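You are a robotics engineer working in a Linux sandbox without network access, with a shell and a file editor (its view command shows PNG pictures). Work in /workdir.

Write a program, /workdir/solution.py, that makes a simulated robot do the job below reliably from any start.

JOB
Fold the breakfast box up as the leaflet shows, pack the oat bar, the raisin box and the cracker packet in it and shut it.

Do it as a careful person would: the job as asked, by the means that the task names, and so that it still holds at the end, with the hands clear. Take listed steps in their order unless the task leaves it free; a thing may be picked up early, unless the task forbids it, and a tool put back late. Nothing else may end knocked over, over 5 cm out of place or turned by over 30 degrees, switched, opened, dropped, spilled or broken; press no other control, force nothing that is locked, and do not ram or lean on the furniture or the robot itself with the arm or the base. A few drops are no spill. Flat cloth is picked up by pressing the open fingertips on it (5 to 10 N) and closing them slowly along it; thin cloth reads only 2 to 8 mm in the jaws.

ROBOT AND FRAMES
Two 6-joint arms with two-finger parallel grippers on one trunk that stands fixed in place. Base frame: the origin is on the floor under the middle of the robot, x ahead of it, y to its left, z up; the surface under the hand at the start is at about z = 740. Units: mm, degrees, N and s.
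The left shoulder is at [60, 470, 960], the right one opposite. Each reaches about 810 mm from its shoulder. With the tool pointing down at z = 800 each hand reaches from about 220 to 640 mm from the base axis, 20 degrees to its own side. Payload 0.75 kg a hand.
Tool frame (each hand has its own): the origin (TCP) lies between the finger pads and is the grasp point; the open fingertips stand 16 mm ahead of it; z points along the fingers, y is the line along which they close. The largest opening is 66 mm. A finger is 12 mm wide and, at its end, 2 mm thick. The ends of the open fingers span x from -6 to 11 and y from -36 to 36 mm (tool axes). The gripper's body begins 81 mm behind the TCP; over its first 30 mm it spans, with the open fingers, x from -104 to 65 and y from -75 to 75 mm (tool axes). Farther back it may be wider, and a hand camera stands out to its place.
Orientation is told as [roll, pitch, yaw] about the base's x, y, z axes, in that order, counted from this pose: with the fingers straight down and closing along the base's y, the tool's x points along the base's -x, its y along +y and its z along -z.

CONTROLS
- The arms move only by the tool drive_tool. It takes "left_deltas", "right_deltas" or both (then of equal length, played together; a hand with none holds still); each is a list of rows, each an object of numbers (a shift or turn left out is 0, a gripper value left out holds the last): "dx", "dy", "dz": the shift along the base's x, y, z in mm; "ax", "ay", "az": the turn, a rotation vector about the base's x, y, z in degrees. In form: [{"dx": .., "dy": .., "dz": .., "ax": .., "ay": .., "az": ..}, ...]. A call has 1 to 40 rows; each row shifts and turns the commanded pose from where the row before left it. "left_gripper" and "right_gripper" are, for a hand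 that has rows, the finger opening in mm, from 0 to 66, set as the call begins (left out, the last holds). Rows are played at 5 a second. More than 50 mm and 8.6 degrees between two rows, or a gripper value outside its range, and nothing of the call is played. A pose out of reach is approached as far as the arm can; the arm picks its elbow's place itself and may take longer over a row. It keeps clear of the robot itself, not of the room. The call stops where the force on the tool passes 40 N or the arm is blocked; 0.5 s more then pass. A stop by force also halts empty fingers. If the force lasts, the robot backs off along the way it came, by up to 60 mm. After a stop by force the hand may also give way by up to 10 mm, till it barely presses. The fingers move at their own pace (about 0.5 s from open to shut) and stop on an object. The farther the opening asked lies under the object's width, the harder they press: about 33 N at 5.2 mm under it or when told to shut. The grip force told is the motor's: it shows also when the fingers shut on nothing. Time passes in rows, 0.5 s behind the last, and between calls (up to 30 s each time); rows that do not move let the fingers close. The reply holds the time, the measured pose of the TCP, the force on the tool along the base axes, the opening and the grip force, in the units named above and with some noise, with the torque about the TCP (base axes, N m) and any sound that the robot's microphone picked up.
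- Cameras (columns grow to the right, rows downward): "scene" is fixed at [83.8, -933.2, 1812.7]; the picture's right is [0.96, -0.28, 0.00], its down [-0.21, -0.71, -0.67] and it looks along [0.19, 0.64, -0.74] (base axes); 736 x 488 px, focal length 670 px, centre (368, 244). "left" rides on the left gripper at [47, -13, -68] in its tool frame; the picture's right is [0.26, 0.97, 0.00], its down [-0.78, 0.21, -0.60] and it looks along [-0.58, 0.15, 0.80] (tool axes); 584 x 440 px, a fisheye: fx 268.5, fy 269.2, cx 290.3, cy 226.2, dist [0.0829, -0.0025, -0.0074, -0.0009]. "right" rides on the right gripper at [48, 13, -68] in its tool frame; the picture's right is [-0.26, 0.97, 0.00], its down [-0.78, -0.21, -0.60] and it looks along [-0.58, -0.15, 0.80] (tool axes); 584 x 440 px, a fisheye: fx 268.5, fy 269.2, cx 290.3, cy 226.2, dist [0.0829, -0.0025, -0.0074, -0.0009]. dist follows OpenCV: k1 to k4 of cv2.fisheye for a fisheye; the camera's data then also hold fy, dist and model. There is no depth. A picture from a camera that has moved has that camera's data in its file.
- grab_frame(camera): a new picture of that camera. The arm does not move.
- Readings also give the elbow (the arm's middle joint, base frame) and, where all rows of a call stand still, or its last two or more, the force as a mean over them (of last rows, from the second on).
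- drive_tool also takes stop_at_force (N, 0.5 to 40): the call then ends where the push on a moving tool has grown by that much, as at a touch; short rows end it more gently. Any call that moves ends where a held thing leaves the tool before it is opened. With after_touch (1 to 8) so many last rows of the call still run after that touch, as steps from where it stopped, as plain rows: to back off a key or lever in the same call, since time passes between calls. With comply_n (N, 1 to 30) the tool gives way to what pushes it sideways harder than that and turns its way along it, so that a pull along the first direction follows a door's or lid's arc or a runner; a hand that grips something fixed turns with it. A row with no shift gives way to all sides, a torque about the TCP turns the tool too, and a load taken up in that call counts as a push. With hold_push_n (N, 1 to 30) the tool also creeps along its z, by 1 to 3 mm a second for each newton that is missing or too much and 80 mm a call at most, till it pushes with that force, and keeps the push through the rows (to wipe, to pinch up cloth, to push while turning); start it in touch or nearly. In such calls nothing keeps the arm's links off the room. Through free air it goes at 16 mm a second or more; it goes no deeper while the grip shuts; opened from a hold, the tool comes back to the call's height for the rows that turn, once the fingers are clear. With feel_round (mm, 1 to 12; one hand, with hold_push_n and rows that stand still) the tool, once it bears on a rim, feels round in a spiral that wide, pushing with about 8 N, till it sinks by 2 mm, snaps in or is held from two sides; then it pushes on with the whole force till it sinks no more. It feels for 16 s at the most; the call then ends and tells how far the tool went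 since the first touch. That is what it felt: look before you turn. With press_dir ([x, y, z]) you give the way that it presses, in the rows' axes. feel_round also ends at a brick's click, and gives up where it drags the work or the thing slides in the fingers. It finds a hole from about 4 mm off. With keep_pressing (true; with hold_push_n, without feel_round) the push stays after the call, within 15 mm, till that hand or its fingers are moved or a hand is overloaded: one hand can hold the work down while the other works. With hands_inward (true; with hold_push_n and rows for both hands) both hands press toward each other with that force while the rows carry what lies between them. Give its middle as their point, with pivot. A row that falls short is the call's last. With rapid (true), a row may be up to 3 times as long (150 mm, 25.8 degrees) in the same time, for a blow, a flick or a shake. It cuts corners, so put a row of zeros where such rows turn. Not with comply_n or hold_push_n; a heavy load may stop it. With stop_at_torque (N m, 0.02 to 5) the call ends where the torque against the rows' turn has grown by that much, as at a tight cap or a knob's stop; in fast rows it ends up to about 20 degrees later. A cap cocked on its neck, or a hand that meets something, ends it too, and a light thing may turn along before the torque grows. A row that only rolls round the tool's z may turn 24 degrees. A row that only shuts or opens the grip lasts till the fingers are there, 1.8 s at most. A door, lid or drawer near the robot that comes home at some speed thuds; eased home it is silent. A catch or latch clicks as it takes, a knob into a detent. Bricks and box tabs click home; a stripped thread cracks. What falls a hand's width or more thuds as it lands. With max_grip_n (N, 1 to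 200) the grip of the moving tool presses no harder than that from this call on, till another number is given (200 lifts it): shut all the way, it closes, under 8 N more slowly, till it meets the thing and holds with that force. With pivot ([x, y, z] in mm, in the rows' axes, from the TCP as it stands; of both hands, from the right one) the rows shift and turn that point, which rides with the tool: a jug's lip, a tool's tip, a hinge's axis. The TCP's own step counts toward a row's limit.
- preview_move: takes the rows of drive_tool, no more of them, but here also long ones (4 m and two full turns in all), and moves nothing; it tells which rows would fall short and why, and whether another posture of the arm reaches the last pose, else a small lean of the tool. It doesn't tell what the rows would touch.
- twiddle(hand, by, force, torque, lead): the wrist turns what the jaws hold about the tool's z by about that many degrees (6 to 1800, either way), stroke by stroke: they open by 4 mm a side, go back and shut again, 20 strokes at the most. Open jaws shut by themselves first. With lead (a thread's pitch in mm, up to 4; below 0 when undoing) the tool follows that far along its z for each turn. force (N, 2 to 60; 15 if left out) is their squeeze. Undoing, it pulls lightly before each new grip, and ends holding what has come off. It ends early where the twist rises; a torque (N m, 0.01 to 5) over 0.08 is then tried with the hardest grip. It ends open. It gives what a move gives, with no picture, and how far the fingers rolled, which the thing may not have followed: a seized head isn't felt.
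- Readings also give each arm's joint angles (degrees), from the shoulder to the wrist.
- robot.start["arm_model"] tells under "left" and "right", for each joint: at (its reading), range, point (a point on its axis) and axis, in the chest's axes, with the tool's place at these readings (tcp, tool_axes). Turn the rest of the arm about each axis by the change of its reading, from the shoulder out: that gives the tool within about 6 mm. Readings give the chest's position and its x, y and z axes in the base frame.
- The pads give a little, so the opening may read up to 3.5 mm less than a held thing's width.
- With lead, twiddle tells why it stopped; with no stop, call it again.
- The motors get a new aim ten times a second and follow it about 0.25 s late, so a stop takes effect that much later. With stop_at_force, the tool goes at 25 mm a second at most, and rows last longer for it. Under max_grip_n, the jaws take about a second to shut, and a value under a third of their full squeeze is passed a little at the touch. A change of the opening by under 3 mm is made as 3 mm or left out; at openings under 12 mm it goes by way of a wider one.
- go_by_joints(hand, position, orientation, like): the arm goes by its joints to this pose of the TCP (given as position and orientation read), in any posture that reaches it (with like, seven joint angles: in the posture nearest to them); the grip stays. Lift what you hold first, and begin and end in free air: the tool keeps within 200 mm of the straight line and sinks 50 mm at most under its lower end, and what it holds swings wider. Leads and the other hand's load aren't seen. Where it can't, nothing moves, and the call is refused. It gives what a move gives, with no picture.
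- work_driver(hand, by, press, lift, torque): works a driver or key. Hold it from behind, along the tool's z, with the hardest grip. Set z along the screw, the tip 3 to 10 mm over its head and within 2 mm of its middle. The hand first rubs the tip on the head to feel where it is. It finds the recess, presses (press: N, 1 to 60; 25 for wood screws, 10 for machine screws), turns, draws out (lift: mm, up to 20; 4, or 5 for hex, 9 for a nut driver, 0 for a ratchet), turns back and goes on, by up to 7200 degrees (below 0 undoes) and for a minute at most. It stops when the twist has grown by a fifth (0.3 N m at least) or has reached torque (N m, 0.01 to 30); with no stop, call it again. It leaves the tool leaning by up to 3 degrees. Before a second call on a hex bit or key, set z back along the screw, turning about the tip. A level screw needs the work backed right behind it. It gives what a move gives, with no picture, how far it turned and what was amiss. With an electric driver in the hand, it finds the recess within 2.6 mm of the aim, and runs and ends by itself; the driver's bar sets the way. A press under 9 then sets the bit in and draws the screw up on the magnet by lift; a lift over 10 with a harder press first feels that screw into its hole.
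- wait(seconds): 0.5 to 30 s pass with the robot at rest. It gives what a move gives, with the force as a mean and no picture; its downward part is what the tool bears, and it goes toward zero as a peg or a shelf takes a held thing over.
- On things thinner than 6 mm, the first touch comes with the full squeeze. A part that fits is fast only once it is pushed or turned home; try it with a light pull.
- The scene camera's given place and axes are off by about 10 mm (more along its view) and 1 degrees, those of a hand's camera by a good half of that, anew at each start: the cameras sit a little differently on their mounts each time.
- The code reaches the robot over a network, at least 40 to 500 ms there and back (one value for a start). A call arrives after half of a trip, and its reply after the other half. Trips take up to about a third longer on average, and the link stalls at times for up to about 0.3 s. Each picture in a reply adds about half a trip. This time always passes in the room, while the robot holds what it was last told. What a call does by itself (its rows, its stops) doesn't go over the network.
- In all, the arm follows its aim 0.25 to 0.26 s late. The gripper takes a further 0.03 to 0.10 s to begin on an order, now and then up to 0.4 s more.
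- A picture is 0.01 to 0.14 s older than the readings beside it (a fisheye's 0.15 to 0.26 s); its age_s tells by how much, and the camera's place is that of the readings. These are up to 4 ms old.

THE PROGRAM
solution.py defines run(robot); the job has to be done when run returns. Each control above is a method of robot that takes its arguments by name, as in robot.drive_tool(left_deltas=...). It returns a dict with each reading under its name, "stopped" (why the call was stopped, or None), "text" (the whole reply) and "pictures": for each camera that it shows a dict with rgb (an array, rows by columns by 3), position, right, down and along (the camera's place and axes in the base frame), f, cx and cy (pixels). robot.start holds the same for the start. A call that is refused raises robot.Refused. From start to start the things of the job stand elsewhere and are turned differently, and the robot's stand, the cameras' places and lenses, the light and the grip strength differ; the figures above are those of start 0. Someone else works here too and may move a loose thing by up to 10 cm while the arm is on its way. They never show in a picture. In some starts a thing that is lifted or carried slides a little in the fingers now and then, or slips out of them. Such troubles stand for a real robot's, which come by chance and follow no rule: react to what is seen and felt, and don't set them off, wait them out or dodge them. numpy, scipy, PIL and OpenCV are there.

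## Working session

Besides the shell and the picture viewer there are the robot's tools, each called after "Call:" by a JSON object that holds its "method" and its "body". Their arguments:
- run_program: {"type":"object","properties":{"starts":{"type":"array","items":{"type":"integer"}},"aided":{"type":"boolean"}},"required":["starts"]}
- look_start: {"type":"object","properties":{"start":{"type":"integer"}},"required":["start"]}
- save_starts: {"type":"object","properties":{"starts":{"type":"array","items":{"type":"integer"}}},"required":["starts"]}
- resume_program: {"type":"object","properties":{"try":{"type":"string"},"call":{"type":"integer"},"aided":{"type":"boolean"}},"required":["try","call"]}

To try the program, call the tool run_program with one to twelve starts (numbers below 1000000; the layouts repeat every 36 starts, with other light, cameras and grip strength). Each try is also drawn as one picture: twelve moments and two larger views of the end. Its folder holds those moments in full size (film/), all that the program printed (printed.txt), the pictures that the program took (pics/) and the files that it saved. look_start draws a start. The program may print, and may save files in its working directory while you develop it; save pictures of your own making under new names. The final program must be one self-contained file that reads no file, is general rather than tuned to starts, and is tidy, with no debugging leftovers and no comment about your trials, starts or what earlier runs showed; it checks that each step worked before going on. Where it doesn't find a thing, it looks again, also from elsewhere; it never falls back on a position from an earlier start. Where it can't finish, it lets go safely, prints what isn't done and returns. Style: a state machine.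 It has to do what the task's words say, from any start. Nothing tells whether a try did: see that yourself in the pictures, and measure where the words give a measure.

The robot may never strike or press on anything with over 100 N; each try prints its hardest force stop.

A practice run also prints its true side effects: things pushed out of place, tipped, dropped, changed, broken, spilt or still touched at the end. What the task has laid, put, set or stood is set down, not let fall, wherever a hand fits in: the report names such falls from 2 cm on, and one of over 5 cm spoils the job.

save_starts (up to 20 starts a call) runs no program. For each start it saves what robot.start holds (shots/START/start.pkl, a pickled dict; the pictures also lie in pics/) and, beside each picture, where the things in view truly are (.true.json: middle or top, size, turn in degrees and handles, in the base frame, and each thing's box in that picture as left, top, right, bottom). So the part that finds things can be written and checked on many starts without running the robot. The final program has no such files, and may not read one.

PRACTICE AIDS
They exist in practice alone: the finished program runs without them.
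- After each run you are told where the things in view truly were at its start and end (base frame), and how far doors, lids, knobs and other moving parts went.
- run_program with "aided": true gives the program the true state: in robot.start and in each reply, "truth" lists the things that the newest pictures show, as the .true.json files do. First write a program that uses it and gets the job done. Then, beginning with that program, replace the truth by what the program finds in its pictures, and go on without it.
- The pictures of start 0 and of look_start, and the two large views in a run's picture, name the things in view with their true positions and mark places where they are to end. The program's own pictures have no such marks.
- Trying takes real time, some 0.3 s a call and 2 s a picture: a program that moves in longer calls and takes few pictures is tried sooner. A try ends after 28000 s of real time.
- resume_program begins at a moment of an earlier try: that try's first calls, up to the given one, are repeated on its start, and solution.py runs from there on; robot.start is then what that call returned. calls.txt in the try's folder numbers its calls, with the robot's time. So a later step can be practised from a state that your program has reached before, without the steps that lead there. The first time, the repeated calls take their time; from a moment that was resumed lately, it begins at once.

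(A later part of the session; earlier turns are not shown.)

```bash
cd /workdir; sed -n 320,606p dev/job.py; cat solution.py; cat dev/util.py dev/s2.sh; ls runs | tail -40
```

```text
        s.gov({h:R(3,roll,16)},grip={h:16},push={h:-3*Z}); st('w16')
        s.gov({h:R(6,roll,28)},grip={h:28},push={h:0*Z}); st('w28')
        s.gov({h:R(10,30,44)},grip={h:44}); st('w44')
        s.go({h:R(55,20,44)}); s.look(h); s.st('after',name,hands=[])

    def tips(s,tag,h,E,sign,name):
        T=inverse(E)@s.at(h); w=s.arms[h].width
        a,b=apply(T,TIP-sign*Y*w/2),apply(T,TIP+sign*Y*w/2)
        s.say(tag,s.n,'th',ang(s,name),'w',w,s.r[h+'_gripper_force'],'A',a[::2],'B',b[::2],'roll %.1f'%np.degrees(np.arctan2(*(b-a)[::-2])),'F',(E[:3,:3].T@s.arms[h].force).round().astype(int),s.truth['breakfast box']['centre'][:2])
    def nip3(s,h,name,station,L,sign,d=19,lean=0,squeeze=12,rolls=(6,13,21),deep=False,verbose=False,F=24):
        E=s.sync()@crease(name,station); A=s.arms[h]
        side=Y*np.tan(np.radians(lean))*np.sign(E[:3,1]@(E[:3,3]-shoulder(h)))
        def R(z,a,w): return E@frame([-d,0,z+s.dz[h]+5*sd(lean)],side+[sd(a),0,-cd(a)],sign*np.array([cd(a),0,sd(a)]),-sign*w/2)
        def st(t,force=False):
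            if verbose or force: s.tips(t,h,E,sign,name)
        def heights():
            T=inverse(E)@s.at(h); return apply(T,TIP-sign*Y*A.width/2)[2],apply(T,TIP+sign*Y*A.width/2)[2]
        def down(f=F): return {h:A.push-Z*np.clip(f-A.force[2],-25,10)}
        w=min(66,L+d+7)
        s.travel({h:R(28,-6,w)},grip={h:w})
        s.go({h:R(14,-6,w)},rest=1,step=15,free=True); A.steady=True
        s.go({h:R(7,-6,w)},step=5,push={h:-19*Z}); zb=heights()[1]; st('B')
        s.go({h:R(3,1,w)},push=down(20)); za=heights()[0]; st('A')
        tilt=-np.degrees((za-zb)/(w-6))
        s.go({h:[R(3,tilt,w-2),R(3,tilt,w-5)]},push=down(),grip={h:w-4}); st('level')
        a,b=heights(); miss=(b-a)-(zb-za)
        if abs(miss)>0.3 or abs(A.force[2]-F)>3: tilt-=np.degrees(miss/A.width); s.go({h:R(3,tilt,w-6)},push=down()); st('again')
        s.jaws(h,L-2,max_grip_n=squeeze); s.say('za %.1f zb %.1f tilt %.1f'%(za,zb,tilt)); st('squeeze',1); w=A.width
        for a in rolls: s.gov({h:R(3,a,A.width-1)},turn=4,push=down()); st('roll',a==rolls[-1])
        s.gov({h:R(3,a,w+4)},grip={h:min(66,w+6)},push=down(12))
        if deep:
            s.gov({h:R(3,0,w+4)},push={h:A.push-12*Z}); st('back',1)
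            s.jaws(h,38,max_grip_n=14); st('squeeze',1); w=A.width
            for a,x in ((12,2),(24,7),(34,13),(42,18)): s.gov({h:R(3,a,max(39,min(A.width,w-x)))},turn=6,push=down()); st('roll',1)
            for w in (30,21,13,0):
                s.gov({h:R(3,42,max(w+2,8))},grip={h:w},max_grip_n=200,push=down()); st('w%d'%w,1)
            A.steady=False
            s.gov({h:R(3,42,16)},grip={h:16},push={h:-3*Z}); st('w16')
            s.gov({h:R(6,42,28)},grip={h:28},push={h:0*Z}); st('w28')
            s.gov({h:R(10,30,44)},grip={h:44}); st('w44')
        A.steady=False
        s.go({h:R(55,15,A.width)},push={h:0*Z}); s.look(h); s.st('after',name,hands=[])
    def nip4(s,h,name,station,L,sign,lean=0,squeeze=17,drift=7,verbose=False):
        E=s.sync()@crease(name,station); A=s.arms[h]; a0=s.world.angles()[name]
        def edge(a): return np.array([L*cd(a)+1.5*sd(a),L*sd(a)-1.5-1.5*cd(a)])
        d=min(26,66-6-edge(a0)[0]); w=min(66,d+edge(a0)[0]+9); tilt=-2.5 if a0<8 else -1
        side=Y*np.tan(np.radians(lean))*np.sign(E[:3,1]@(E[:3,3]-shoulder(h)))
        def R(z,a,w,x=0): return E@frame([-d-x,0,z+s.dz[h]+5*sd(lean)],side+[sd(a),0,-cd(a)],sign*np.array([cd(a),0,sd(a)]),-sign*w/2)
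        def st(t,force=False):
            if verbose or force: s.tips(t,h,E,sign,name)
        s.travel({h:R(25+edge(a0)[1],tilt,w)},grip={h:w})
        s.go({h:R(10,tilt,w)},rest=1,step=10,free=True)
        s.go({h:R(3,tilt,w)},step=5,push={h:-8*Z})
        s.go({h:[R(3,tilt,w-2),R(3,tilt,w-5)]},push={h:-15*Z},grip={h:w-4})
        s.press(h,21)
        s.jaws(h,L-4,max_grip_n=squeeze); st('squeeze d=%d'%d,1)
        w0=A.width; t=max(edge(a0)[1],0)+2; top=24 if a0<8 else 42
        def width(l):
            x=(t+d*sd(l))/L
            return max(L-2,w0-(L*cd(a0)+d)+L*np.sqrt(1-x*x)+d*cd(l) if x<0.8 else 0)
        for part in np.array_split(np.linspace(tilt,top,int(top/4.5)+1)[1:],1 if a0<8 else 2):
            s.gov({h:[R(3,l,width(l)-1,drift*(l+5)/47) for l in part]}); st('roll',1)
        if a0>=8:
            for w in (27,19):
                s.gov({h:R(3,top,w+3,drift)},grip={h:w}); st('w%d'%w,1)
        w=A.width
        s.gov({h:R(5,top,w+6,drift)},grip={h:min(66,w+8)},push={h:0*Z})
        s.gov({h:R(9,top-12,w+20,drift)},grip={h:min(66,w+24)})
        s.go({h:R(55,10,A.width,drift)}); s.look(h); s.st('after',name,hands=[])
    def on(s,name,point,**angles):
        return s.world.box()@panel_poses({**s.world.angles(),**angles})[name]@pose(position=point)
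    def lift_lid(s,top=62):
        h,o='right','left'; B=s.sync(); N=('back','lid','tuck'); t0=s.world.angles()['tuck']
        def P(back,t,r=16,out=0): return s.on('tuck',[0,-343.2-r,1.5-out],back=back,lid=0,tuck=t)@frame([0,0,0],Y,Z)
        s.travel({o:s.hold(o,0,35,60,15),h:P(0,t0+10,60)},grip={h:44,o:50})
        s.go({o:s.hold(o,0,35,12,15),h:P(0,t0+10,30)},rest=1,step=15,free=True)
        s.go({o:s.hold(o,0,35,3,15),h:P(0,t0+10)},push={o:-12*Z},step=6); s.st('hold',*N)
        s.jaws(h,0,max_grip_n=200); s.look('scene'); s.st('pinch',*N,hands=[h])
        for part in np.array_split(np.linspace(5,top,12),3):
            s.gov({h:[P(a,t0+10-a/4,out=3) for a in part]}); s.st('lifted',*N,hands=[h])
        s.gov({h:[P(a,t0) for a in np.linspace(top-5,30,5)]}); s.st('lowered',*N,hands=[h]); s.jaws(h,50); s.go({h:P(30,t0,70)}); s.look('scene'); s.st('free',*N,hands=[h])
    def LP(s,back,lid,r=168,lean=None):
        """right tool with its tips on the lid's outer face, r from the lid's crease"""
        p=s.on('lid',[0,-149.7-r,-2],back=back,lid=lid)[:3,3]; B=s.world.box()[:3,:3]
        a=np.interp(back+lid,[35,90,165],[50,38,35]) if lean is None else lean
        return frame(p,B@[0,sd(a),-cd(a)],B@X)
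    def raise_lid(s):
        h,o='right','left'; B=s.sync(); N=('back','lid','tuck','wing-','wing+','bear+'); a0=s.world.angles()['back']
        s.go({h:[s.LP(35,0,290,30),s.LP(8,0,230)]},grip={h:40},free=True,rest=1)
        s.go({h:[s.LP(8,0)]+[s.LP(a,0) for a in np.linspace(15,45,4)]}); s.look('scene'); s.st('45',*N,hands=[h])
        s.go({h:[s.LP(a,0) for a in np.linspace(50,88,5)]}); s.st('up',*N,hands=[h]); s.mark('up')
        for l in (15,30):
            s.go({h:[s.LP(90,l-7),s.LP(90,l)]}); s.st('lid%d'%l,*N,hands=[h])
    def side_grip(s,B,a=0,z=25,lean=35):
        return B@turn_about([0,-101.6,1.5],X,a)@frame([-96.5,30,z],[0,-sd(lean),-cd(lean)],-X)
    def take_side(s):
        h='left'; B=s.sync()
        s.travel({h:s.side_grip(B,z=70)},grip={h:34})
        s.go({h:s.side_grip(B)},rest=1,step=20,free=True)
        s.jaws(h,0,max_grip_n=200); s.st('gripped',hands=[h])
    def slide_tray(s,x,y,yaw):
        h='left'
        s.gov({h:s.side_grip(on_table(x,y,yaw))},step=15,turn=3,rest=1); s.look('scene'); s.st('slid',hands=[h])
    def rod(s,point,lean=45,yaw=0):
        R=rot(Z,yaw)
        return s.world.box()@frame(np.array(point)+Z*s.dz['right'],R@[0,sd(lean),-cd(lean)],-R@X)
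    def tilt_tray(s,top=55):
        h,o='left','right'; B=s.sync(); N=('back','lid','tuck','bear+')
        s.travel({o:s.rod([0,-122,40],40)},grip={o:0})
        s.go({o:s.rod([0,-122,17],40)},rest=1,step=15,free=True)
        s.go({o:s.rod([0,-122,6],40)},push={o:-14*Z},step=6); s.look('scene'); s.st('hold',*N)
        for part in np.array_split(np.linspace(4,top,15),3):
            s.gov({h:[s.side_grip(B,a) for a in part]}); s.look('scene'); s.st('tilt',*N)
        s.gov({h:[s.side_grip(B,a) for a in np.linspace(top,20,6)]}); s.st('down',*N)
        s.go({o:s.rod([0,-160,90],40)},push={o:0*Z})
        s.gov({h:[s.side_grip(B,a) for a in np.linspace(15,0,4)]}); s.look('scene'); s.st('down',*N)
        s.jaws(h,34); s.go({h:s.side_grip(B,z=90)}); s.look('scene'); s.st('free',*N)
    def raise_back(s,top=90):
        h,o='right','left'; B=s.sync(); N=('back','lid','tuck','bear+'); a=s.world.angles(); b0=a['back']+a['lid']
        def P(b,r=266,off=4): return s.rod([0,-101.6-r*cd(b)-off*sd(b),r*sd(b)-off*cd(b)],np.interp(b,[40,90],[50,40]))
        s.travel({h:P(b0-6,310),o:s.hold(o,0,0,60,20,40)},height=140,grip={h:0,o:40})
        s.go({h:P(b0-5,270),o:s.hold(o,0,0,12,20,40)},rest=1,step=15,free=True)
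        s.go({o:s.hold(o,0,0,3,20,40)},push={o:-12*Z},step=6)
        for part in np.array_split(np.linspace(b0,top,16),2):
            s.go({h:[P(b) for b in part]}); s.look('scene'); s.st('up',*N)
        s.go({h:[P(b) for b in np.linspace(top,30,10)]+[P(20),P(20,320)]}); s.go({o:s.hold(o,0,0,70,20,40)},push={o:0*Z}); s.look('scene'); s.st('free',*N)
    def lid_hold(s,u,z,v=-215,w=20):
        return s.seat('left',s.world.box()@frame([u,v,z],[0,-sd(28),-cd(28)],X),w,z)
    def wing(s,k,top=168):
        h,o='right','left'; B=s.sync(); name='wing'+'+-'[k<0]; N=('back','lid','tuck',name)
        def P(a,r=29,v=-305,z=None):
            return s.rod([k*(91.7+r*cd(a)+9*sd(a)),v,max(1.5+r*sd(a)-(8 if a<90 else 3)*cd(a),5) if z is None else z],48,-k*np.interp(a,[0,70],[12,0]))
        s.travel({o:s.lid_hold(k*25,120)},height=150,grip={o:20})
        s.go({o:s.lid_hold(k*25,27)},rest=1,step=20,free=True); s.look('scene'); s.st('low',*N)
        s.travel({h:P(0,33,-355,20)},height=100,grip={h:0})
        s.go({h:[P(0,33,-340,7),P(0,33,z=7)]},rest=1,step=12,free=True); s.look('scene'); s.st('under',*N)
        s.go({o:s.lid_hold(k*25,3)},push={o:-18*Z},step=6); s.look('scene'); s.st('flat',*N)
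        for lo,hi in ((25,60),(70,110),(120,145),(150,top)):
            s.go({h:[P(a) for a in np.linspace(lo,hi,int((hi-lo)/10)+2)]},push={h:(4+max(0,hi-130)/5)*B[:3,:3]@[-k*sd(hi),0,cd(hi)]},step=10); s.st('arc%d'%hi,*N,hands=[h])
        s.look('scene')
        s.go({h:[P(a,36) for a in np.linspace(top-10,80,6)]+[P(70,70)]},push={h:0*Z},step=20)
        s.go({h:P(70,70,-400)})
        s.go({o:s.lid_hold(k*25,100)},push={o:0*Z}); s.look('scene'); s.st('free',*N)
    def preview(s,tag,paths):
        n=max(map(len,paths.values())); args={}
        for h,p in paths.items():
            a=tool_pose(s.r,h); rows=[]
            for T in list(p)+[p[-1]]*(n-len(p)):
                b=forward(h,s.joints(h,T)); rows.append(dict(zip(KEYS,map(float,gap(a,b))))); a=b
            args[h+'_deltas']=rows
        r=s.robot.preview_move(**args); s.say(tag,r['text'][:420].replace('\n',' | '))
    def pin(s,u,v,high=130):
        o='left'; s.sync()
        s.travel({o:s.holder(o,u,v,high)},height=high,grip={o:40})
        s.go({o:s.holder(o,u,v,12)},rest=1,step=20,free=True)
        s.go({o:s.holder(o,u,v,3)},push={o:-13*Z},step=6); s.look('scene'); s.st('pinned','back','lid',hands=[o]); s.pinned=(u,v)
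    def unpin(s,high=130):
        s.go({'left':s.holder('left',*s.pinned,high)},push={'left':0*Z},step=25); s.look('scene'); s.st('unpinned','back','lid','wing+','wing-','tuck',hands=[])
    def sync(s):
        T={k:v for k,v in s.truth.items() if v['n']==s.n}
        flat={k:v for k,v in T.items() if k=='breakfast box' or (abs(v.get('now',9))<3 and v['centre'][2]<744)}
        b=s.truth['breakfast box']
        if b['tilt']>3 and 'breakfast box lid' in T:
            l=T['breakfast box lid']; w=[T.get('breakfast box '+TN[n]) for n in ('back',)]
            yaw=b['yaw']-180; B=on_table(*(np.array(l['centre'][:2])+rot(Z,yaw)[:2,1]*246.4),yaw)
        else: B=truebox(flat) if len(flat)>2 and 'breakfast box' in flat else on_table(*b['centre'][:2],b['yaw']-180)
        s.world.x[World.BOX]=xyyaw(B)
        for i,n in enumerate(HINGES,World.ANGLES.start):
            t=s.truth.get('breakfast box '+TN[n])
            if t: s.world.x[i]=t['now']
        return s.world.box()
    def arc(s,h,name,station,length,sign,top,lean=12):
        E=s.sync()@crease(name,station); a0=s.world.angles()[name]
        side=Y*np.tan(np.radians(lean))*np.sign(E[:3,1]@(E[:3,3]-shoulder(h)))
        def P(r,z,a=5): return E@frame([r,0,z+s.dz[h]+1],side+[-sd(a),0,-cd(a)],sign*X,sign*30)
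        s.travel({h:P(length+10,45)},grip={h:60},height=60)
        s.go({h:P(length+8,12)},rest=1,step=15,free=True)
        s.go({h:P(length+5,1)},step=6)
        def tip(a):
            if a<=90: return length*cd(a)+1.5*sd(a)-2*cd(a), max(1,length*sd(a)-6-6*sd(a))
            r=length-9; return r*cd(a)+1.5*sd(a), 1.5+r*sd(a)-1.5*cd(a)
        A=s.arms[h]; f=7.; cuts=[a0]+[c for c in (35,65,95,120,140,158) if c<top-5]+[top]
        for lo,hi in zip(cuts,cuts[1:]):
            n=E[:3,:3]@[-sd(hi),0,cd(hi)] if hi>90 else -E[:3,0]
            assert s.go({h:[P(*tip(a)) for a in np.linspace(lo,hi,int((hi-lo)/10)+2)[1:]]},push={h:f*n},step=10); s.st('arc%d'%hi,name,'lid',hands=[h])
            firm(s,h,2,tol=3); f=np.clip(A.push@n,4,16); s.st('   firm f%d'%f,name,hands=[h])
        s.go({h:[P(*tip(a)) for a in np.linspace(top,90,5)]+[P(10,length-8),P(25,length+25)]},push={h:0*Z},step=20)
        s.look(h); s.st('free',name,hands=[])
    def lid_flap(s,name,station,sign,top,hold):
        h='right'; s.pin(*hold)
        for k in range(4):
            s.nip(h,name,station,39.6,sign,inside=16,roll=30,lean=0 if name=='tuck' else 15); s.look(h); s.st('nipped',name,hands=[])
            if ang(s,name)>9: break
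        s.arc(h,name,station,39.6,sign,top,lean=15 if name!='tuck' else 0)
        s.travel({h:s.world.box()@frame([0,-430,130],[0,0.2,-1],-X)}); s.unpin()
    def tuck(s,top=118):
        h,o='right','left'; B=s.sync(); name='tuck'; N=('lid',name); A=s.arms[h]; s.pinned=(0,-215)
        def P(a,r=29): return s.rod([0,-343.2-r*cd(a)-4*sd(a),max(1.5+r*sd(a)-3*cd(a),5)],45)
        s.travel({o:s.holder(o,0,-215,120)},height=130,grip={o:40})
        s.go({o:s.holder(o,0,-215,24)},rest=1,step=20,free=True); s.look('scene'); s.st('low',*N)
        s.travel({h:s.rod([0,-425,25])},height=100,grip={h:0})
        s.go({h:[s.rod([0,-400,8]),s.rod([0,-372,7])]},rest=1,step=12,free=True); s.st('under',*N)
        s.go({o:s.holder(o,0,-215,3)},push={o:-15*Z},step=6); s.look('scene'); s.st('flat',*N)
        f=6; cuts=[20,60,95,top]
        for lo,hi in zip(cuts,cuts[1:]):
            n=B[:3,:3]@[0,sd(hi),cd(hi)]
            assert s.go({h:[P(a) for a in np.linspace(lo,hi,int((hi-lo)/10)+2)[1:]]},push={h:f*n},step=10); s.st('arc%d'%hi,*N,hands=[h])
            firm(s,h,2,tol=3); f=np.clip(A.push@n,4,16); s.st('   firm f%d'%f,name,hands=[h])
        s.go({h:[P(a) for a in np.linspace(top,60,4)]+[s.rod([0,-450,60])]},push={h:0*Z},step=20)
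        s.unpin()
    def item_pose(s,name):
        t=s.truth[name]; return on_table(*t['centre'][:2],t['yaw'])
    def grasp(s,lean,flip,z=3):
        T=frame([0,0,0],[-sd(lean),0,-cd(lean)],flip*Y); T[:3,3]=np.array([0,0,0])-T[:3,:3]@[3.3,0,6]
        low=apply(T,[(x,0,TIP[2]) for x in (-2,8.5)])[:,2].min()
        return pose(position=Z*(z+s.dz['left']-low))@T
    def pack(s,name,spot,width,force=10):
        h='left'; B=s.sync(); I=s.item_pose(name); up=lambda T,z: pose(position=Z*z)@T
        best=[]
        for lean in (0,10,-10,20,-20,30,-30):
            for flip in (1,-1):
                for turn in (0,180):
                    G=s.grasp(lean,flip); D=B@pose(rot(Z,spot[2]+turn),[spot[0],spot[1],3])@G
                    m=min(s.margin(h,[up(I@G,60),I@G]),s.margin(h,[up(D,70),D]))
                    best.append((min(m,12)-abs(lean)/5,len(best),I@G,D))
        _,_,P,D=max(best)
        s.travel({h:up(P,45)},grip={h:min(66,width+20)},height=120)
        s.go({h:P},rest=1,step=15,free=True); s.jaws(h,0,max_grip_n=force); s.st('grip '+name,hands=[h])
        s.travel({h:up(D,25)},height=85); s.go({h:D},rest=1,step=10); s.st('set',hands=[h])
        s.jaws(h,width+8); s.go({h:up(D,100)}); s.look('scene'); s.say(name,apply(inverse(B),s.truth[name]['centre']))
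    def shut(s):
        h,o='right','left'; B=s.sync(); N=('back','lid','tuck','wing-','wing+'); a=s.world.angles(); b0=a['back']
        def P(b,l,r,lean=52,off=4): return s.rod(apply(panel_poses({'back':b,'lid':l})['lid'],[0,-149.7-r,1.5-off]),lean)
        F=lambda v,z,lean: s.FP(v,z,lean,0,0)
        s.travel({h:P(b0-8,0,240),o:F(125,45,40)},height=150,grip={h:0,o:0})
        s.go({h:P(b0-5,0,178),o:F(107,30,40)},rest=1,step=15,free=True)
        s.go({h:[P(b,0,178) for b in np.linspace(b0,80,10)]}); s.look('scene'); s.st('up',*N)
        s.go({h:[P(82,0,r) for r in (140,90,45)]},step=25); s.st('slid',*N); s.mark('slid')
        for l in (10,25,45,60,71):
            s.go({h:P(90,l,42,52-l/6)},step=8,push={h:4*B[:3,:3]@[0,cd(l),-sd(l)]}); s.look('scene'); s.st('lid%d'%l,*N)
        s.mark('ajar')
    def LidP(s,b,l,r,lean=52,off=4,u=0): return s.rod(apply(panel_poses({'back':b,'lid':l})['lid'],[u,-149.7-r,1.5-off]),lean)
    def shut2(s):
        h,o='right','left'; B=s.sync(); N=('back','lid','tuck'); F=lambda v,z,lean: s.FP(v,z,lean,0,0); A=s.arms[h]
        s.doubt(o); s.go({o:[F(125,35,40),F(135,58,30)]},rest=1,free=True); s.go({o:F(130,58,30)},rest=1,free=True); s.look('scene'); s.st('front',*N)
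        s.go({h:s.LidP(90,73,42,40)}); firm(s,h,2,tol=2); s.look('scene'); s.st('73',*N)
        s.go({o:F(88,58,30)},step=8,push={o:-4*B[:3,1]}); s.look('scene'); s.st('in',*N); s.mark('in')
        for l in (82,88):
            s.go({h:s.LidP(90,l,42,38)},step=3,push={h:A.push-3*Z}); s.look('scene'); s.st('lid%d'%l,*N)
        s.go({o:[F(115,62,30),F(115,100,20),F(70,100,10),F(70,53,10)]},push={o:0*Z},step=20); s.look('scene'); s.st('over',*N)
        s.go({o:F(70,50,10)},push={o:-12*Z}); s.look('scene'); s.st('press',*N); s.mark('pressed')
        s.go({h:s.LidP(90,0,60,40,60)},push={h:0*Z}); s.look('scene'); s.st('right off',*N)
        s.go({o:F(70,130,10)},push={o:0*Z}); s.look('scene'); s.st('left off',*N)
        s.travel({h:s.park(h),o:s.park(o)}); s.robot.wait(seconds=10); s.look('scene'); s.st('end',*N,'wing+','wing-','bear+','bear-','side+','side-')
    def shut3(s):
        h,o='right','left'; B=s.sync(); N=('back','lid','tuck'); F=lambda v,z,lean: s.FP(v,z,lean,0,0); A=s.arms[h]
        s.doubt(o); s.go({o:F(109,33,40),h:s.LidP(82,0,100)},rest=1,free=True);  s.go({o:F(107,30,40)},rest=1,free=True); s.st('100',*N)
        for part in ((0,12,24),(36,48),(58,67,73)):
            s.go({h:[s.LidP(90,l,100,54) for l in part]},step=12,push={h:3*B[:3,:3]@[0,cd(l:=part[-1]),-sd(l)]}); s.look('scene'); s.st('lid%d'%l,*N)
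        s.mark('ajar')
        def Q(l,d,r=28): return F(-102.5+193.5*sd(l)+r*sd(d)-3*cd(d),49.6+193.5*cd(l)+r*cd(d)+3*sd(d),40)
        s.go({o:[F(135,45,40),Q(73,105,38)]},rest=1,free=True); s.st('front',*N)
        s.go({o:[Q(73,d) for d in (125,145,165,182)]},step=8,push={o:-7*B[:3,1]}); s.look('scene'); s.st('in',*N); s.mark('in')
        s.go({h:s.LidP(90,79,100,52),o:Q(78,182)},step=5,push={h:-8*Z}); s.look('scene'); s.st('79',*N)
        s.go({h:s.LidP(90,84,100,52)},step=5,push={h:-14*Z}); s.look('scene'); s.st('84',*N)
        s.go({o:F(130,70,40)},push={o:0*Z}); s.look('scene'); s.st('away',*N)
        s.go({h:s.LidP(90,91,100,52)},step=5,push={h:-16*Z}); s.look('scene'); s.st('91',*N); s.mark('pressed')
        s.go({h:s.LidP(90,91,100,52,60)},push={h:0*Z},step=15); s.look('scene'); s.st('right off',*N)
        s.travel({h:s.park(h),o:s.park(o)}); s.robot.wait(seconds=10); s.n+=1; s.look('scene'); s.st('end',*N,'wing+','wing-','bear+','bear-','side+','side-')
    def claw(s,l,d,r=29,w=50):
        """front fingertip on the tuck (direction d), rear fingertip on the lid (angle l)"""
        C=np.array([-102+193.5*sd(l),49.6+193.5*cd(l)]); tip=C+r*np.array([sd(d),cd(d)])+1.5*np.array([-cd(d),sd(d)])
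        n=np.array([-cd(l),sd(l)]); depth=1.5-(tip-C)@n
        return s.FP(*tip,np.degrees(np.arcsin(depth/w))-(90-l),w,1)
    def shut4(s):
        h,o='right','left'; B=s.sync(); N=('back','lid','tuck'); P=s.FP; w=50; up=lambda T,z,v=0: pose(position=Z*z+v*B[:3,1])@T
        T=s.claw(75,112)
        s.go({o:[P(140,45,30,0,0),P(150,135,10,0,0)]},free=True)
        s.go({o:[up(T,35),up(T,15)]},grip={o:w},rest=1,free=True); s.st('above',*N)
        s.go({o:T},step=8); s.look('scene'); s.st('on',*N)
        s.go({h:[s.LidP(90,73,90,54,22),s.rod([0,-130,70],50),s.rod([0,-125,32],45)]},push={h:0*Z},step=25,rest=1,free=True); s.look('scene'); s.st('behind',*N)
        s.go({h:s.rod([0,-106,32],45)},step=8,push={h:3*B[:3,1]}); s.look('scene'); s.st('backed',*N); s.mark('backed')
        s.go({o:[s.claw(75,d) for d in (130,150,165,178)]},step=8,push={o:-5*B[:3,1]}); s.look('scene'); s.st('in',*N); s.mark('in')
        s.go({o:[s.claw(80,178,26)]},step=8,push={o:-4*B[:3,1]-3*Z}); s.look('scene'); s.st('down',*N)
        s.go({o:[P(55,76,5,w,-1),P(68,70,0,w,-1),P(70,50,0,w,-1)]},step=8,push={o:-12*Z}); s.look('scene'); s.st('press',*N); s.mark('pressed')
        s.go({o:P(70,110,0,w,-1),h:s.rod([0,-140,50],45)},push={h:0*Z,o:0*Z},step=15); s.look('scene'); s.st('off',*N)
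        s.travel({h:s.park(h),o:s.park(o)}); s.robot.wait(seconds=10); s.n+=1; s.look('scene'); s.st('end',*N,'wing+','wing-','bear+','bear-','side+','side-')
import sys; sys.path.insert(0,'/workdir/dev')
from job import *
def run(robot):
    s=g=Job(robot,'/workdir/runs/063_start10/tuck.pkl'); g.dz={'left':1.3,'right':1.3}
    h='left'
    s.go(dict(s.goal)); s.look('scene')
    I=s.item_pose('oat bar'); up=lambda T,z: pose(position=Z*z)@T
    for lean in (0,15,-15,-30):
        for flip in (1,-1):
            P=I@s.grasp(lean,flip)
            s.say(lean,flip,s.joints(h,P))
            try: s.preview('',{h:[up(P,100),P]})
            except Exception as e: s.say(repr(e))
    r=robot.preview_move(left_deltas=[{'dz':10.}]); s.say(r)
    P=I@s.grasp(0,1)
    s.travel({h:up(P,45)},grip={h:56},height=120); s.say(s.r['text'][:300]); s.st('a',hands=[h])
    s.go({h:P},rest=1,step=15); s.say(s.r['text']); s.st('b',hands=[h]); s.say({k:v for k,v in s.r.items() if k not in ('text','truth')})
    s.go({h:up(P,80)},rest=1,step=15); s.st('c',hands=[h])
    g.save()
import json,pickle,glob,sys
from vis import *
def loadpic(f):
    d=json.load(open(f[:-4]+'.json')); d['rgb']=cv2.imread(f)[...,::-1]
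    return Picture(d)
def truth(i):
    T={}
    for c in ['scene','left','right']:
        for x in json.load(open(f'/workdir/shots/{i}/pics/000_{c}.true.json'))['things']: T[x['name']]=x
    return T
def lastrun(k=1): return sorted(glob.glob('/workdir/runs/*'))[-k]
def tile(ims,cols,out='/workdir/pics/m.png'):
    h=max(i.shape[0] for i in ims); w=max(i.shape[1] for i in ims)
    rows=(len(ims)+cols-1)//cols
    M=np.zeros((rows*h,cols*w,3),np.uint8)
    for k,im in enumerate(ims):
        M[k//cols*h:k//cols*h+im.shape[0],k%cols*w:k%cols*w+im.shape[1]]=im
    cv2.imwrite(out,M)
def draw(pic,cam,angles,edges=None,scale=1,flip=None):
    im=cv2.resize(pic.rgb[...,::-1].copy(),None,fx=scale,fy=scale,interpolation=cv2.INTER_CUBIC)
    if cam is not None:
        pn,pt,px,nm,bd=outline_seen(pic,cam,angles)
        for p,b in zip(px,bd): cv2.circle(im,tuple(((p+.5)*scale).astype(int)),1,(0,0,255) if b<0 else (255,0,255),-1)
    if edges is not None:
        for p in edges[2]: cv2.circle(im,tuple(((p+.5)*scale).astype(int)),1,(0,255,0),-1)
    if flip or (flip is None and pic.dist is not None): im=im[::-1,::-1].copy()
    return im
def truebox(T):
    b=T['breakfast box']; a=[];
    # refine yaw from part centres
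    ref={'front wall':(0,125.7),'back wall':(0,-125.7),'left side':(120.65,0),'right side':(-120.65,0),'inner wall':(0,180),'left back ear':(120.5,-125.3),'right back ear':(-120.5,-125.3),'left front ear':(120.5,127.3),'right front ear':(-120.5,127.3),'lid':(0,-246.4)}
    A=[(0,0)];B=[b['centre'][:2]]
    for k,v in ref.items():
        if 'breakfast box '+k in T: A.append(v);B.append(T['breakfast box '+k]['centre'][:2])
    A=np.array(A)@[1,1j];B=np.array(B)@[1,1j]
    z=((B-B.mean())*np.conj(A-A.mean())).sum(); z/=abs(z); c=B.mean()-z*A.mean()
    return on_table(c.real,c.imag,np.degrees(np.angle(z)))
def xyyaw(B): return np.array([B[0,3],B[1,3],np.degrees(np.arctan2(B[1,0],B[0,0]))])
np.set_printoptions(precision=1,suppress=True,linewidth=200)
#!/bin/bash
cat $(ls -d /workdir/runs/* | tail -${1:-1} | head -1)/log.txt | grep -v dragged | grep -v ' w 0.0' | grep -v '^$' | sed -z 's/\n       \(left\|right\) w/ W/g' | sed 's/  */ /g; s/\[ /[/g; s/ \]/]/g' | cut -c1-250
030_start10
031_start10
032_start10
033_start10
034_start10
035_start10
036_start10
037_start10
038_start10
039_start10
040_start10
041_start10
042_start10
043_start10
044_start10
045_start10
046_start10
047_start10
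048_start10
049_start10
050_start10
051_start10
052_start10
053_start10
054_start10
055_start10
056_start10
057_start10
058_start10
059_start10
060_start10
061_start10
062_start10
063_start10
064_start10
065_start10
066_start10
067_start10
068_start10
069_start10
```

```bash
cd /workdir; ls runs | tr '\n' ' '; ls runs/068_start10; for r in runs/0{1,2,3}*; do echo "$r: $(ls $r | tr '\n' ' ' | cut -c1-150)"; done | tail -32
```

```text
002_start3 003_start10 004_start10 004_start17 005_start10 006_start10 007_start10 008_start10 009_start10 010_start10 011_start10 012_start10 013_start10 014_start10 015_start10 016_start10 017_start10 018_start10 019_start10 020_start10 021_start10 022_start10 023_start10 024_start10 025_start10 026_start10 027_start10 028_start10 029_start10 030_start10 031_start10 032_start10 033_start10 034_start10 035_start10 036_start10 037_start10 038_start10 039_start10 040_start10 041_start10 042_start10 043_start10 044_start10 045_start10 046_start10 047_start10 048_start10 049_start10 050_start10 051_start10 052_start10 053_start10 054_start10 055_start10 056_start10 057_start10 058_start10 059_start10 060_start10 061_start10 062_start10 063_start10 064_start10 065_start10 066_start10 067_start10 068_start10 069_start10 backed.pkl
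calls.txt
film
film.png
in.pkl
log.pkl
log.txt
pics
pressed.pkl
printed.txt
solution.py
runs/010_start10: calls.txt film film.png log.pkl log.txt pics printed.txt solution.py up.pkl 
runs/011_start10: calls.txt film film.png log.txt printed.txt solution.py 
runs/012_start10: calls.txt film film.png held.pkl lifted.pkl log.pkl log.txt pics printed.txt solution.py 
runs/013_start10: calls.txt film film.png log.pkl log.txt pics printed.txt solution.py 
runs/014_start10: calls.txt film film.png log.pkl log.txt pics printed.txt side1.pkl side2.pkl solution.py 
runs/015_start10: calls.txt film film.png log.pkl log.txt pics printed.txt side1.pkl side2.pkl solution.py 
runs/016_start10: calls.txt film film.png log.txt pics printed.txt solution.py 
runs/017_start10: calls.txt film film.png log.pkl log.txt pics printed.txt side1.pkl side2.pkl solution.py 
runs/018_start10: calls.txt dragged.pkl film film.png log.pkl log.txt pics printed.txt side1.pkl side2.pkl solution.py 
runs/019_start10: calls.txt film film.png log.pkl log.txt pics printed.txt side1.pkl side2.pkl solution.py 
runs/020_start10: calls.txt film film.png log.pkl log.txt printed.txt solution.py 
runs/021_start10: calls.txt film film.png log.pkl log.txt pics placed.pkl printed.txt side1.pkl side2.pkl solution.py 
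runs/022_start10: bears.pkl calls.txt fears.pkl film film.png log.pkl log.txt pics printed.txt solution.py 
runs/023_start10: calls.txt film film.png front.pkl log.pkl log.txt nipped.pkl pics printed.txt raised.pkl solution.py 
runs/024_start10: calls.txt film film.png log.pkl log.txt pics printed.txt solution.py 
runs/025_start10: calls.txt film film.png front.pkl log.pkl log.txt over.pkl pics poked.pkl printed.txt raised.pkl solution.py 
runs/026_start10: calls.txt film film.png log.pkl log.txt pics pre.pkl printed.txt solution.py 
runs/027_start10: calls.txt film film.png log.pkl log.txt nip1.pkl nip2.pkl pics printed.txt side1.pkl side2.pkl solution.py 
runs/028_start10: bears.pkl calls.txt fears.pkl film film.png log.pkl log.txt nipped.pkl pics printed.txt solution.py 
runs/029_start10: calls.txt curled.pkl film film.png front.pkl lifted.pkl log.pkl log.txt pics pinched.pkl printed.txt solution.py up.pkl 
runs/030_start10: calls.txt curled.pkl film film.png front.pkl lifted.pkl log.pkl log.txt pics pinched.pkl printed.txt solution.py up.pkl 
runs/031_start10: bears.pkl calls.txt curled.pkl fears.pkl film film.png front.pkl lifted.pkl log.pkl log.txt nipped.pkl pics pinched.pkl printed.txt solution.py up.pkl
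runs/032_start10: calls.txt film film.png front.pkl log.pkl log.txt pics pinched.pkl printed.txt solution.py up.pkl 
runs/033_start10: calls.txt film film.png front.pkl log.pkl log.txt pics pinched.pkl printed.txt solution.py up.pkl 
runs/034_start10: calls.txt film film.png front.pkl log.pkl log.txt low.pkl pics pinched.pkl printed.txt solution.py 
runs/035_start10: calls.txt film film.png log.pkl log.txt pics printed.txt solution.py topped.pkl 
runs/036_start10: bears.pkl calls.txt fears.pkl film film.png log.pkl log.txt nipped.pkl pics placed.pkl printed.txt solution.py 
runs/037_start10: bears.pkl calls.txt fears.pkl film film.png log.pkl log.txt nipped.pkl pics printed.txt solution.py 
runs/038_start10: calls.txt film film.png front.pkl log.pkl log.txt pics pinched.pkl printed.txt solution.py topped.pkl 
runs/039_start10: calls.txt film film.png front.pkl log.pkl log.txt pics pinched.pkl printed.txt solution.py topped.pkl 
```

View /workdir/start0/pics/000_scene.png

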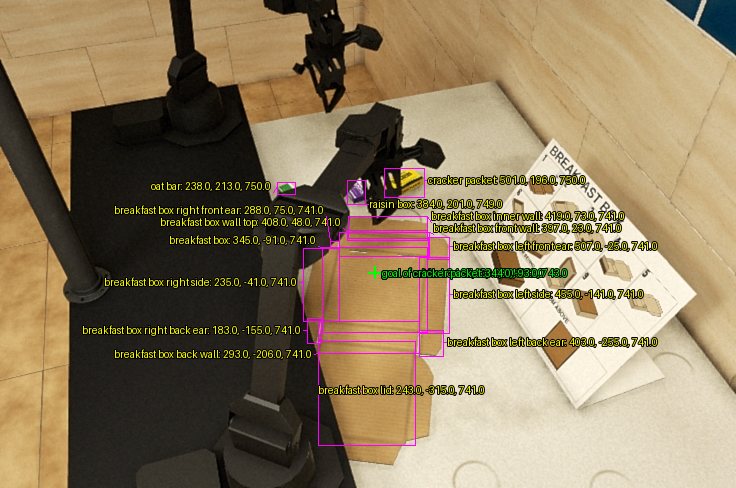

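```bash
cd /workdir; for r in 027 036 037 040 041 042 043 044 045 046; do echo "== $r"; tail -n +4 runs/${r}_start10/solution.py | cut -c1-260 | head -30; done
```

```text
== 027
    g=Job(robot,'/workdir/runs/021_start10/placed.pkl'); g.dz={'left':1.3,'right':1.3}
    try:
        g.go({'left':g.goal['left']})
        g.nip('right','side-',-40,48.3,1); g.nip('right','side-',-40,48.3,1,roll=40)
        g.look('right'); g.mark('nip1')
        g.sweep('right','side-',-40,48.3,1,170,(40,-10))
        g.look('right'); g.look('left'); g.mark('side1')
        g.place(375,-55,0)
        g.travel({'left':g.park('left')})
        g.nip('right','side+',-80,48.3,-1); g.nip('right','side+',-80,48.3,-1,roll=40)
        g.look('right'); g.mark('nip2')
        g.sweep('right','side+',-75,48.3,-1,178,(-40,-45),lean=15)
        g.look('right'); g.look('left'); g.mark('side2')
    except (Unreachable,AssertionError) as e: g.say('FAIL',repr(e))
    g.save()
== 036
    s=g=Job(robot,'/workdir/runs/027_start10/side2.pkl'); g.dz={'left':1.3,'right':1.3}
    try:
        g.go({'left':g.goal['left']})
        g.place(378,-45,0); g.mark('placed')
        g.ears2('right','bear'); g.look('right'); g.mark('bears')
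        g.look('scene')
        g.ears2('left','fear'); g.look('left'); g.mark('fears')
        g.travel({'right':g.park('right')})
        g.nip('left','inner',0,45.3,1,inside=11,lean=12,roll=36); g.look('left'); g.st('n1','top','inner','front','fear+','fear-',hands=[]); g.mark('nipped')
    except (Unreachable,AssertionError) as e: g.say('FAIL',repr(e))
    g.save()
== 037
    s=g=Job(robot,'/workdir/runs/036_start10/placed.pkl'); g.dz={'left':1.3,'right':1.3}
    try:
        g.go({'left':g.goal['left']})
        g.ears2('right','bear'); g.look('right'); g.mark('bears')
        g.look('scene')
        g.ears2('left','fear'); g.look('left'); g.mark('fears')
        g.travel({'right':g.park('right')})
        g.nip('left','inner',0,45.3,1,inside=11,lean=12,roll=36); g.look('left'); g.st('n1','top','inner','front','fear+','fear-',hands=[]); g.mark('nipped')
    except (Unreachable,AssertionError) as e: g.say('FAIL',repr(e))
    g.save()
== 040
    s=g=Job(robot,'/workdir/runs/039_start10/topped.pkl'); g.dz={'left':1.3,'right':1.3}
    try:
        g.go({'left':g.goal['left']})
        g.inner2(); g.look('left'); g.mark('front')
    except (Unreachable,AssertionError) as e: g.say('FAIL',repr(e))
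    g.save()
== 041
    s=g=Job(robot,'/workdir/runs/039_start10/topped.pkl'); g.dz={'left':1.3,'right':1.3}
    try:
        g.go({'left':g.goal['left']})
        g.inner2(); g.look('left'); g.mark('front')
    except (Unreachable,AssertionError) as e: g.say('FAIL',repr(e))
    g.save()
== 042
    s=g=Job(robot,'/workdir/runs/041_start10/pinched.pkl'); g.dz={'left':1.3,'right':1.3}
    h,o='left','right'; B=s.world.box(); N=('front','top','inner','fear+','side+'); P=s.FP
    try:
        g.look('left')
        for k in ('inner wall','wall top','front wall','left front ear'): g.say(g.truth['breakfast box '+k])
        g.say(g.truth['breakfast box'])
        s.go({h:[P(105,12,0,9,1)]},rest=2,push={h:B[:3,:3]@[0,6,0]}); s.st('out',*N,hands=[h])
        s.go({h:[P(105,16,0,9,1)]},rest=2,push={h:B[:3,:3]@[0,6,5]}); s.st('up',*N,hands=[h])
        s.go({h:[P(105,16,10,9,1)]},rest=2,push={h:B[:3,:3]@[0,3,2]}); s.st('lean',*N,hands=[h])
        s.go({h:[P(105,16,20,9,1)]},rest=2,push={h:B[:3,:3]@[0,3,2]}); s.st('lean',*N,hands=[h])
        g.look('left')
        s.go({h:[P(103,12,0,9,1)]},rest=2,push={h:B[:3,:3]@[0,0,0]}); s.st('back',*N,hands=[h])
        s.go({h:[P(103,12,-10,9,1)]},rest=2,push={h:B[:3,:3]@[0,0,0]}); s.st('back',*N,hands=[h])
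        g.look('left')
    except (Unreachable,AssertionError) as e: g.say('FAIL',repr(e))
    g.save()
== 043
    s=g=Job(robot,'/workdir/runs/039_start10/topped.pkl'); g.dz={'left':1.3,'right':1.3}
    try:
        g.go({'right':g.hold('right',0,-65,3,22)})
        g.inner3(); g.look('left'); g.mark('front')
    except (Unreachable,AssertionError) as e: g.say('FAIL',repr(e))
    g.save()
== 044
    s=g=Job(robot,'/workdir/runs/043_start10/pinched.pkl'); g.dz={'left':1.3,'right':1.3}
    h,o='left','right'; B=s.sync(); N=('front','top','inner','fear+','side+'); P=s.FP
    def st(t): s.st(t,*N,hands=[h]); s.say([l for l in s.r['text'].split('\n') if 'sound' in l or 'click' in l],list(k for k in s.r if 'left' not in k and 'right' not in k))
    try:
        s.go({h:P(93,16,-15,12,-1)},rest=2,push={h:-3*Z}); st('a')
        s.go({h:P(93,14,-25,18,-1)},rest=2,push={h:-5*Z}); st('b')
        s.go({h:P(93,13,-30,22,-1)},rest=2,push={h:-8*Z}); st('c')
        g.look('left')
        s.go({h:P(93,12,-15,14,-1)},rest=2,push={h:-12*Z}); st('d')
        s.go({h:P(93,10,0,9,-1)},rest=2,push={h:-16*Z}); st('e')
        s.go({h:P(93,10,0,9,-1)},rest=6,max_grip_n=8); st('f')
        s.go({h:[P(98,13,0,0,0)]},grip={h:30},rest=2,push={h:0*Z}); st('open')
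        s.go({h:[P(98,22,0,0,0),P(98,90,0,0,0)]},grip={h:60}); st('free')
        g.look('left')
    except (Unreachable,AssertionError) as e: g.say('FAIL',repr(e))
    g.save()
== 045
    s=g=Job(robot,'/workdir/runs/043_start10/pinched.pkl'); g.dz={'left':1.3,'right':1.3}
    h,o='left','right'; B=s.sync(); N=('front','top','inner','fear+','side+'); P=s.FP
    def st(t): s.st(t,*N,hands=[h]); s.say([l for l in s.r['text'].split('\n') if 'sound' in l or 'click' in l])
    try:
        s.go({h:P(93,15,0,9,-1)},rest=2,push={h:-3*Z}); st('a')
        s.go({h:P(93,13,0,9,-1)},rest=2,push={h:-12*Z}); st('b')
        s.go({h:P(93,13,-10,12,-1)},rest=2,push={h:-12*Z}); st('c')
        s.go({h:P(93,13,-19,16,-1)},rest=2,push={h:-12*Z}); st('d')
        g.look('left')
        s.go({h:P(93,12,-5,10,-1)},rest=2,push={h:-16*Z}); st('e')
        s.go({h:P(93,10,0,9,-1)},rest=6,max_grip_n=8); st('f')
        s.go({h:[P(98,13,0,0,0)]},grip={h:30},rest=2,push={h:0*Z}); st('open')
        s.go({h:[P(98,22,0,0,0),P(98,90,0,0,0)]},grip={h:60}); st('free')
        g.look('left')
    except (Unreachable,AssertionError) as e: g.say('FAIL',repr(e))
    g.save()
== 046
    s=g=Job(robot,'/workdir/runs/043_start10/pinched.pkl'); g.dz={'left':1.3,'right':1.3}
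    h,o='left','right'; B=s.sync(); N=('front','top','inner','fear+','side+'); P=s.FP
    def st(t): s.st(t,*N,hands=[h]); s.say(s.heard())
    try:
        s.go({h:P(93,14,0,9,-1)},rest=1,push={h:-8*Z}); st('a')
        s.go({h:P(93,13,-14,13,-1)},rest=2,push={h:-12*Z}); st('c')
        s.go({h:[P(98,15,0,0,0)]},grip={h:30},rest=2,push={h:0*Z}); st('open')
        s.go({h:[P(98,22,0,0,0),P(98,90,0,0,0)],o:[s.hold(o,0,-55,10,10),s.hold(o,0,-55,90,10)]},grip={h:60},push={o:0*Z}); st('free')
        s.travel({h:s.park(h)}); s.look('scene'); s.mark('locked')
        s.flap(o,'wing-',-262,39.6,1); s.mark('wing1')
    except (Unreachable,AssertionError) as e: g.say('FAIL',repr(e))
    g.save()
```

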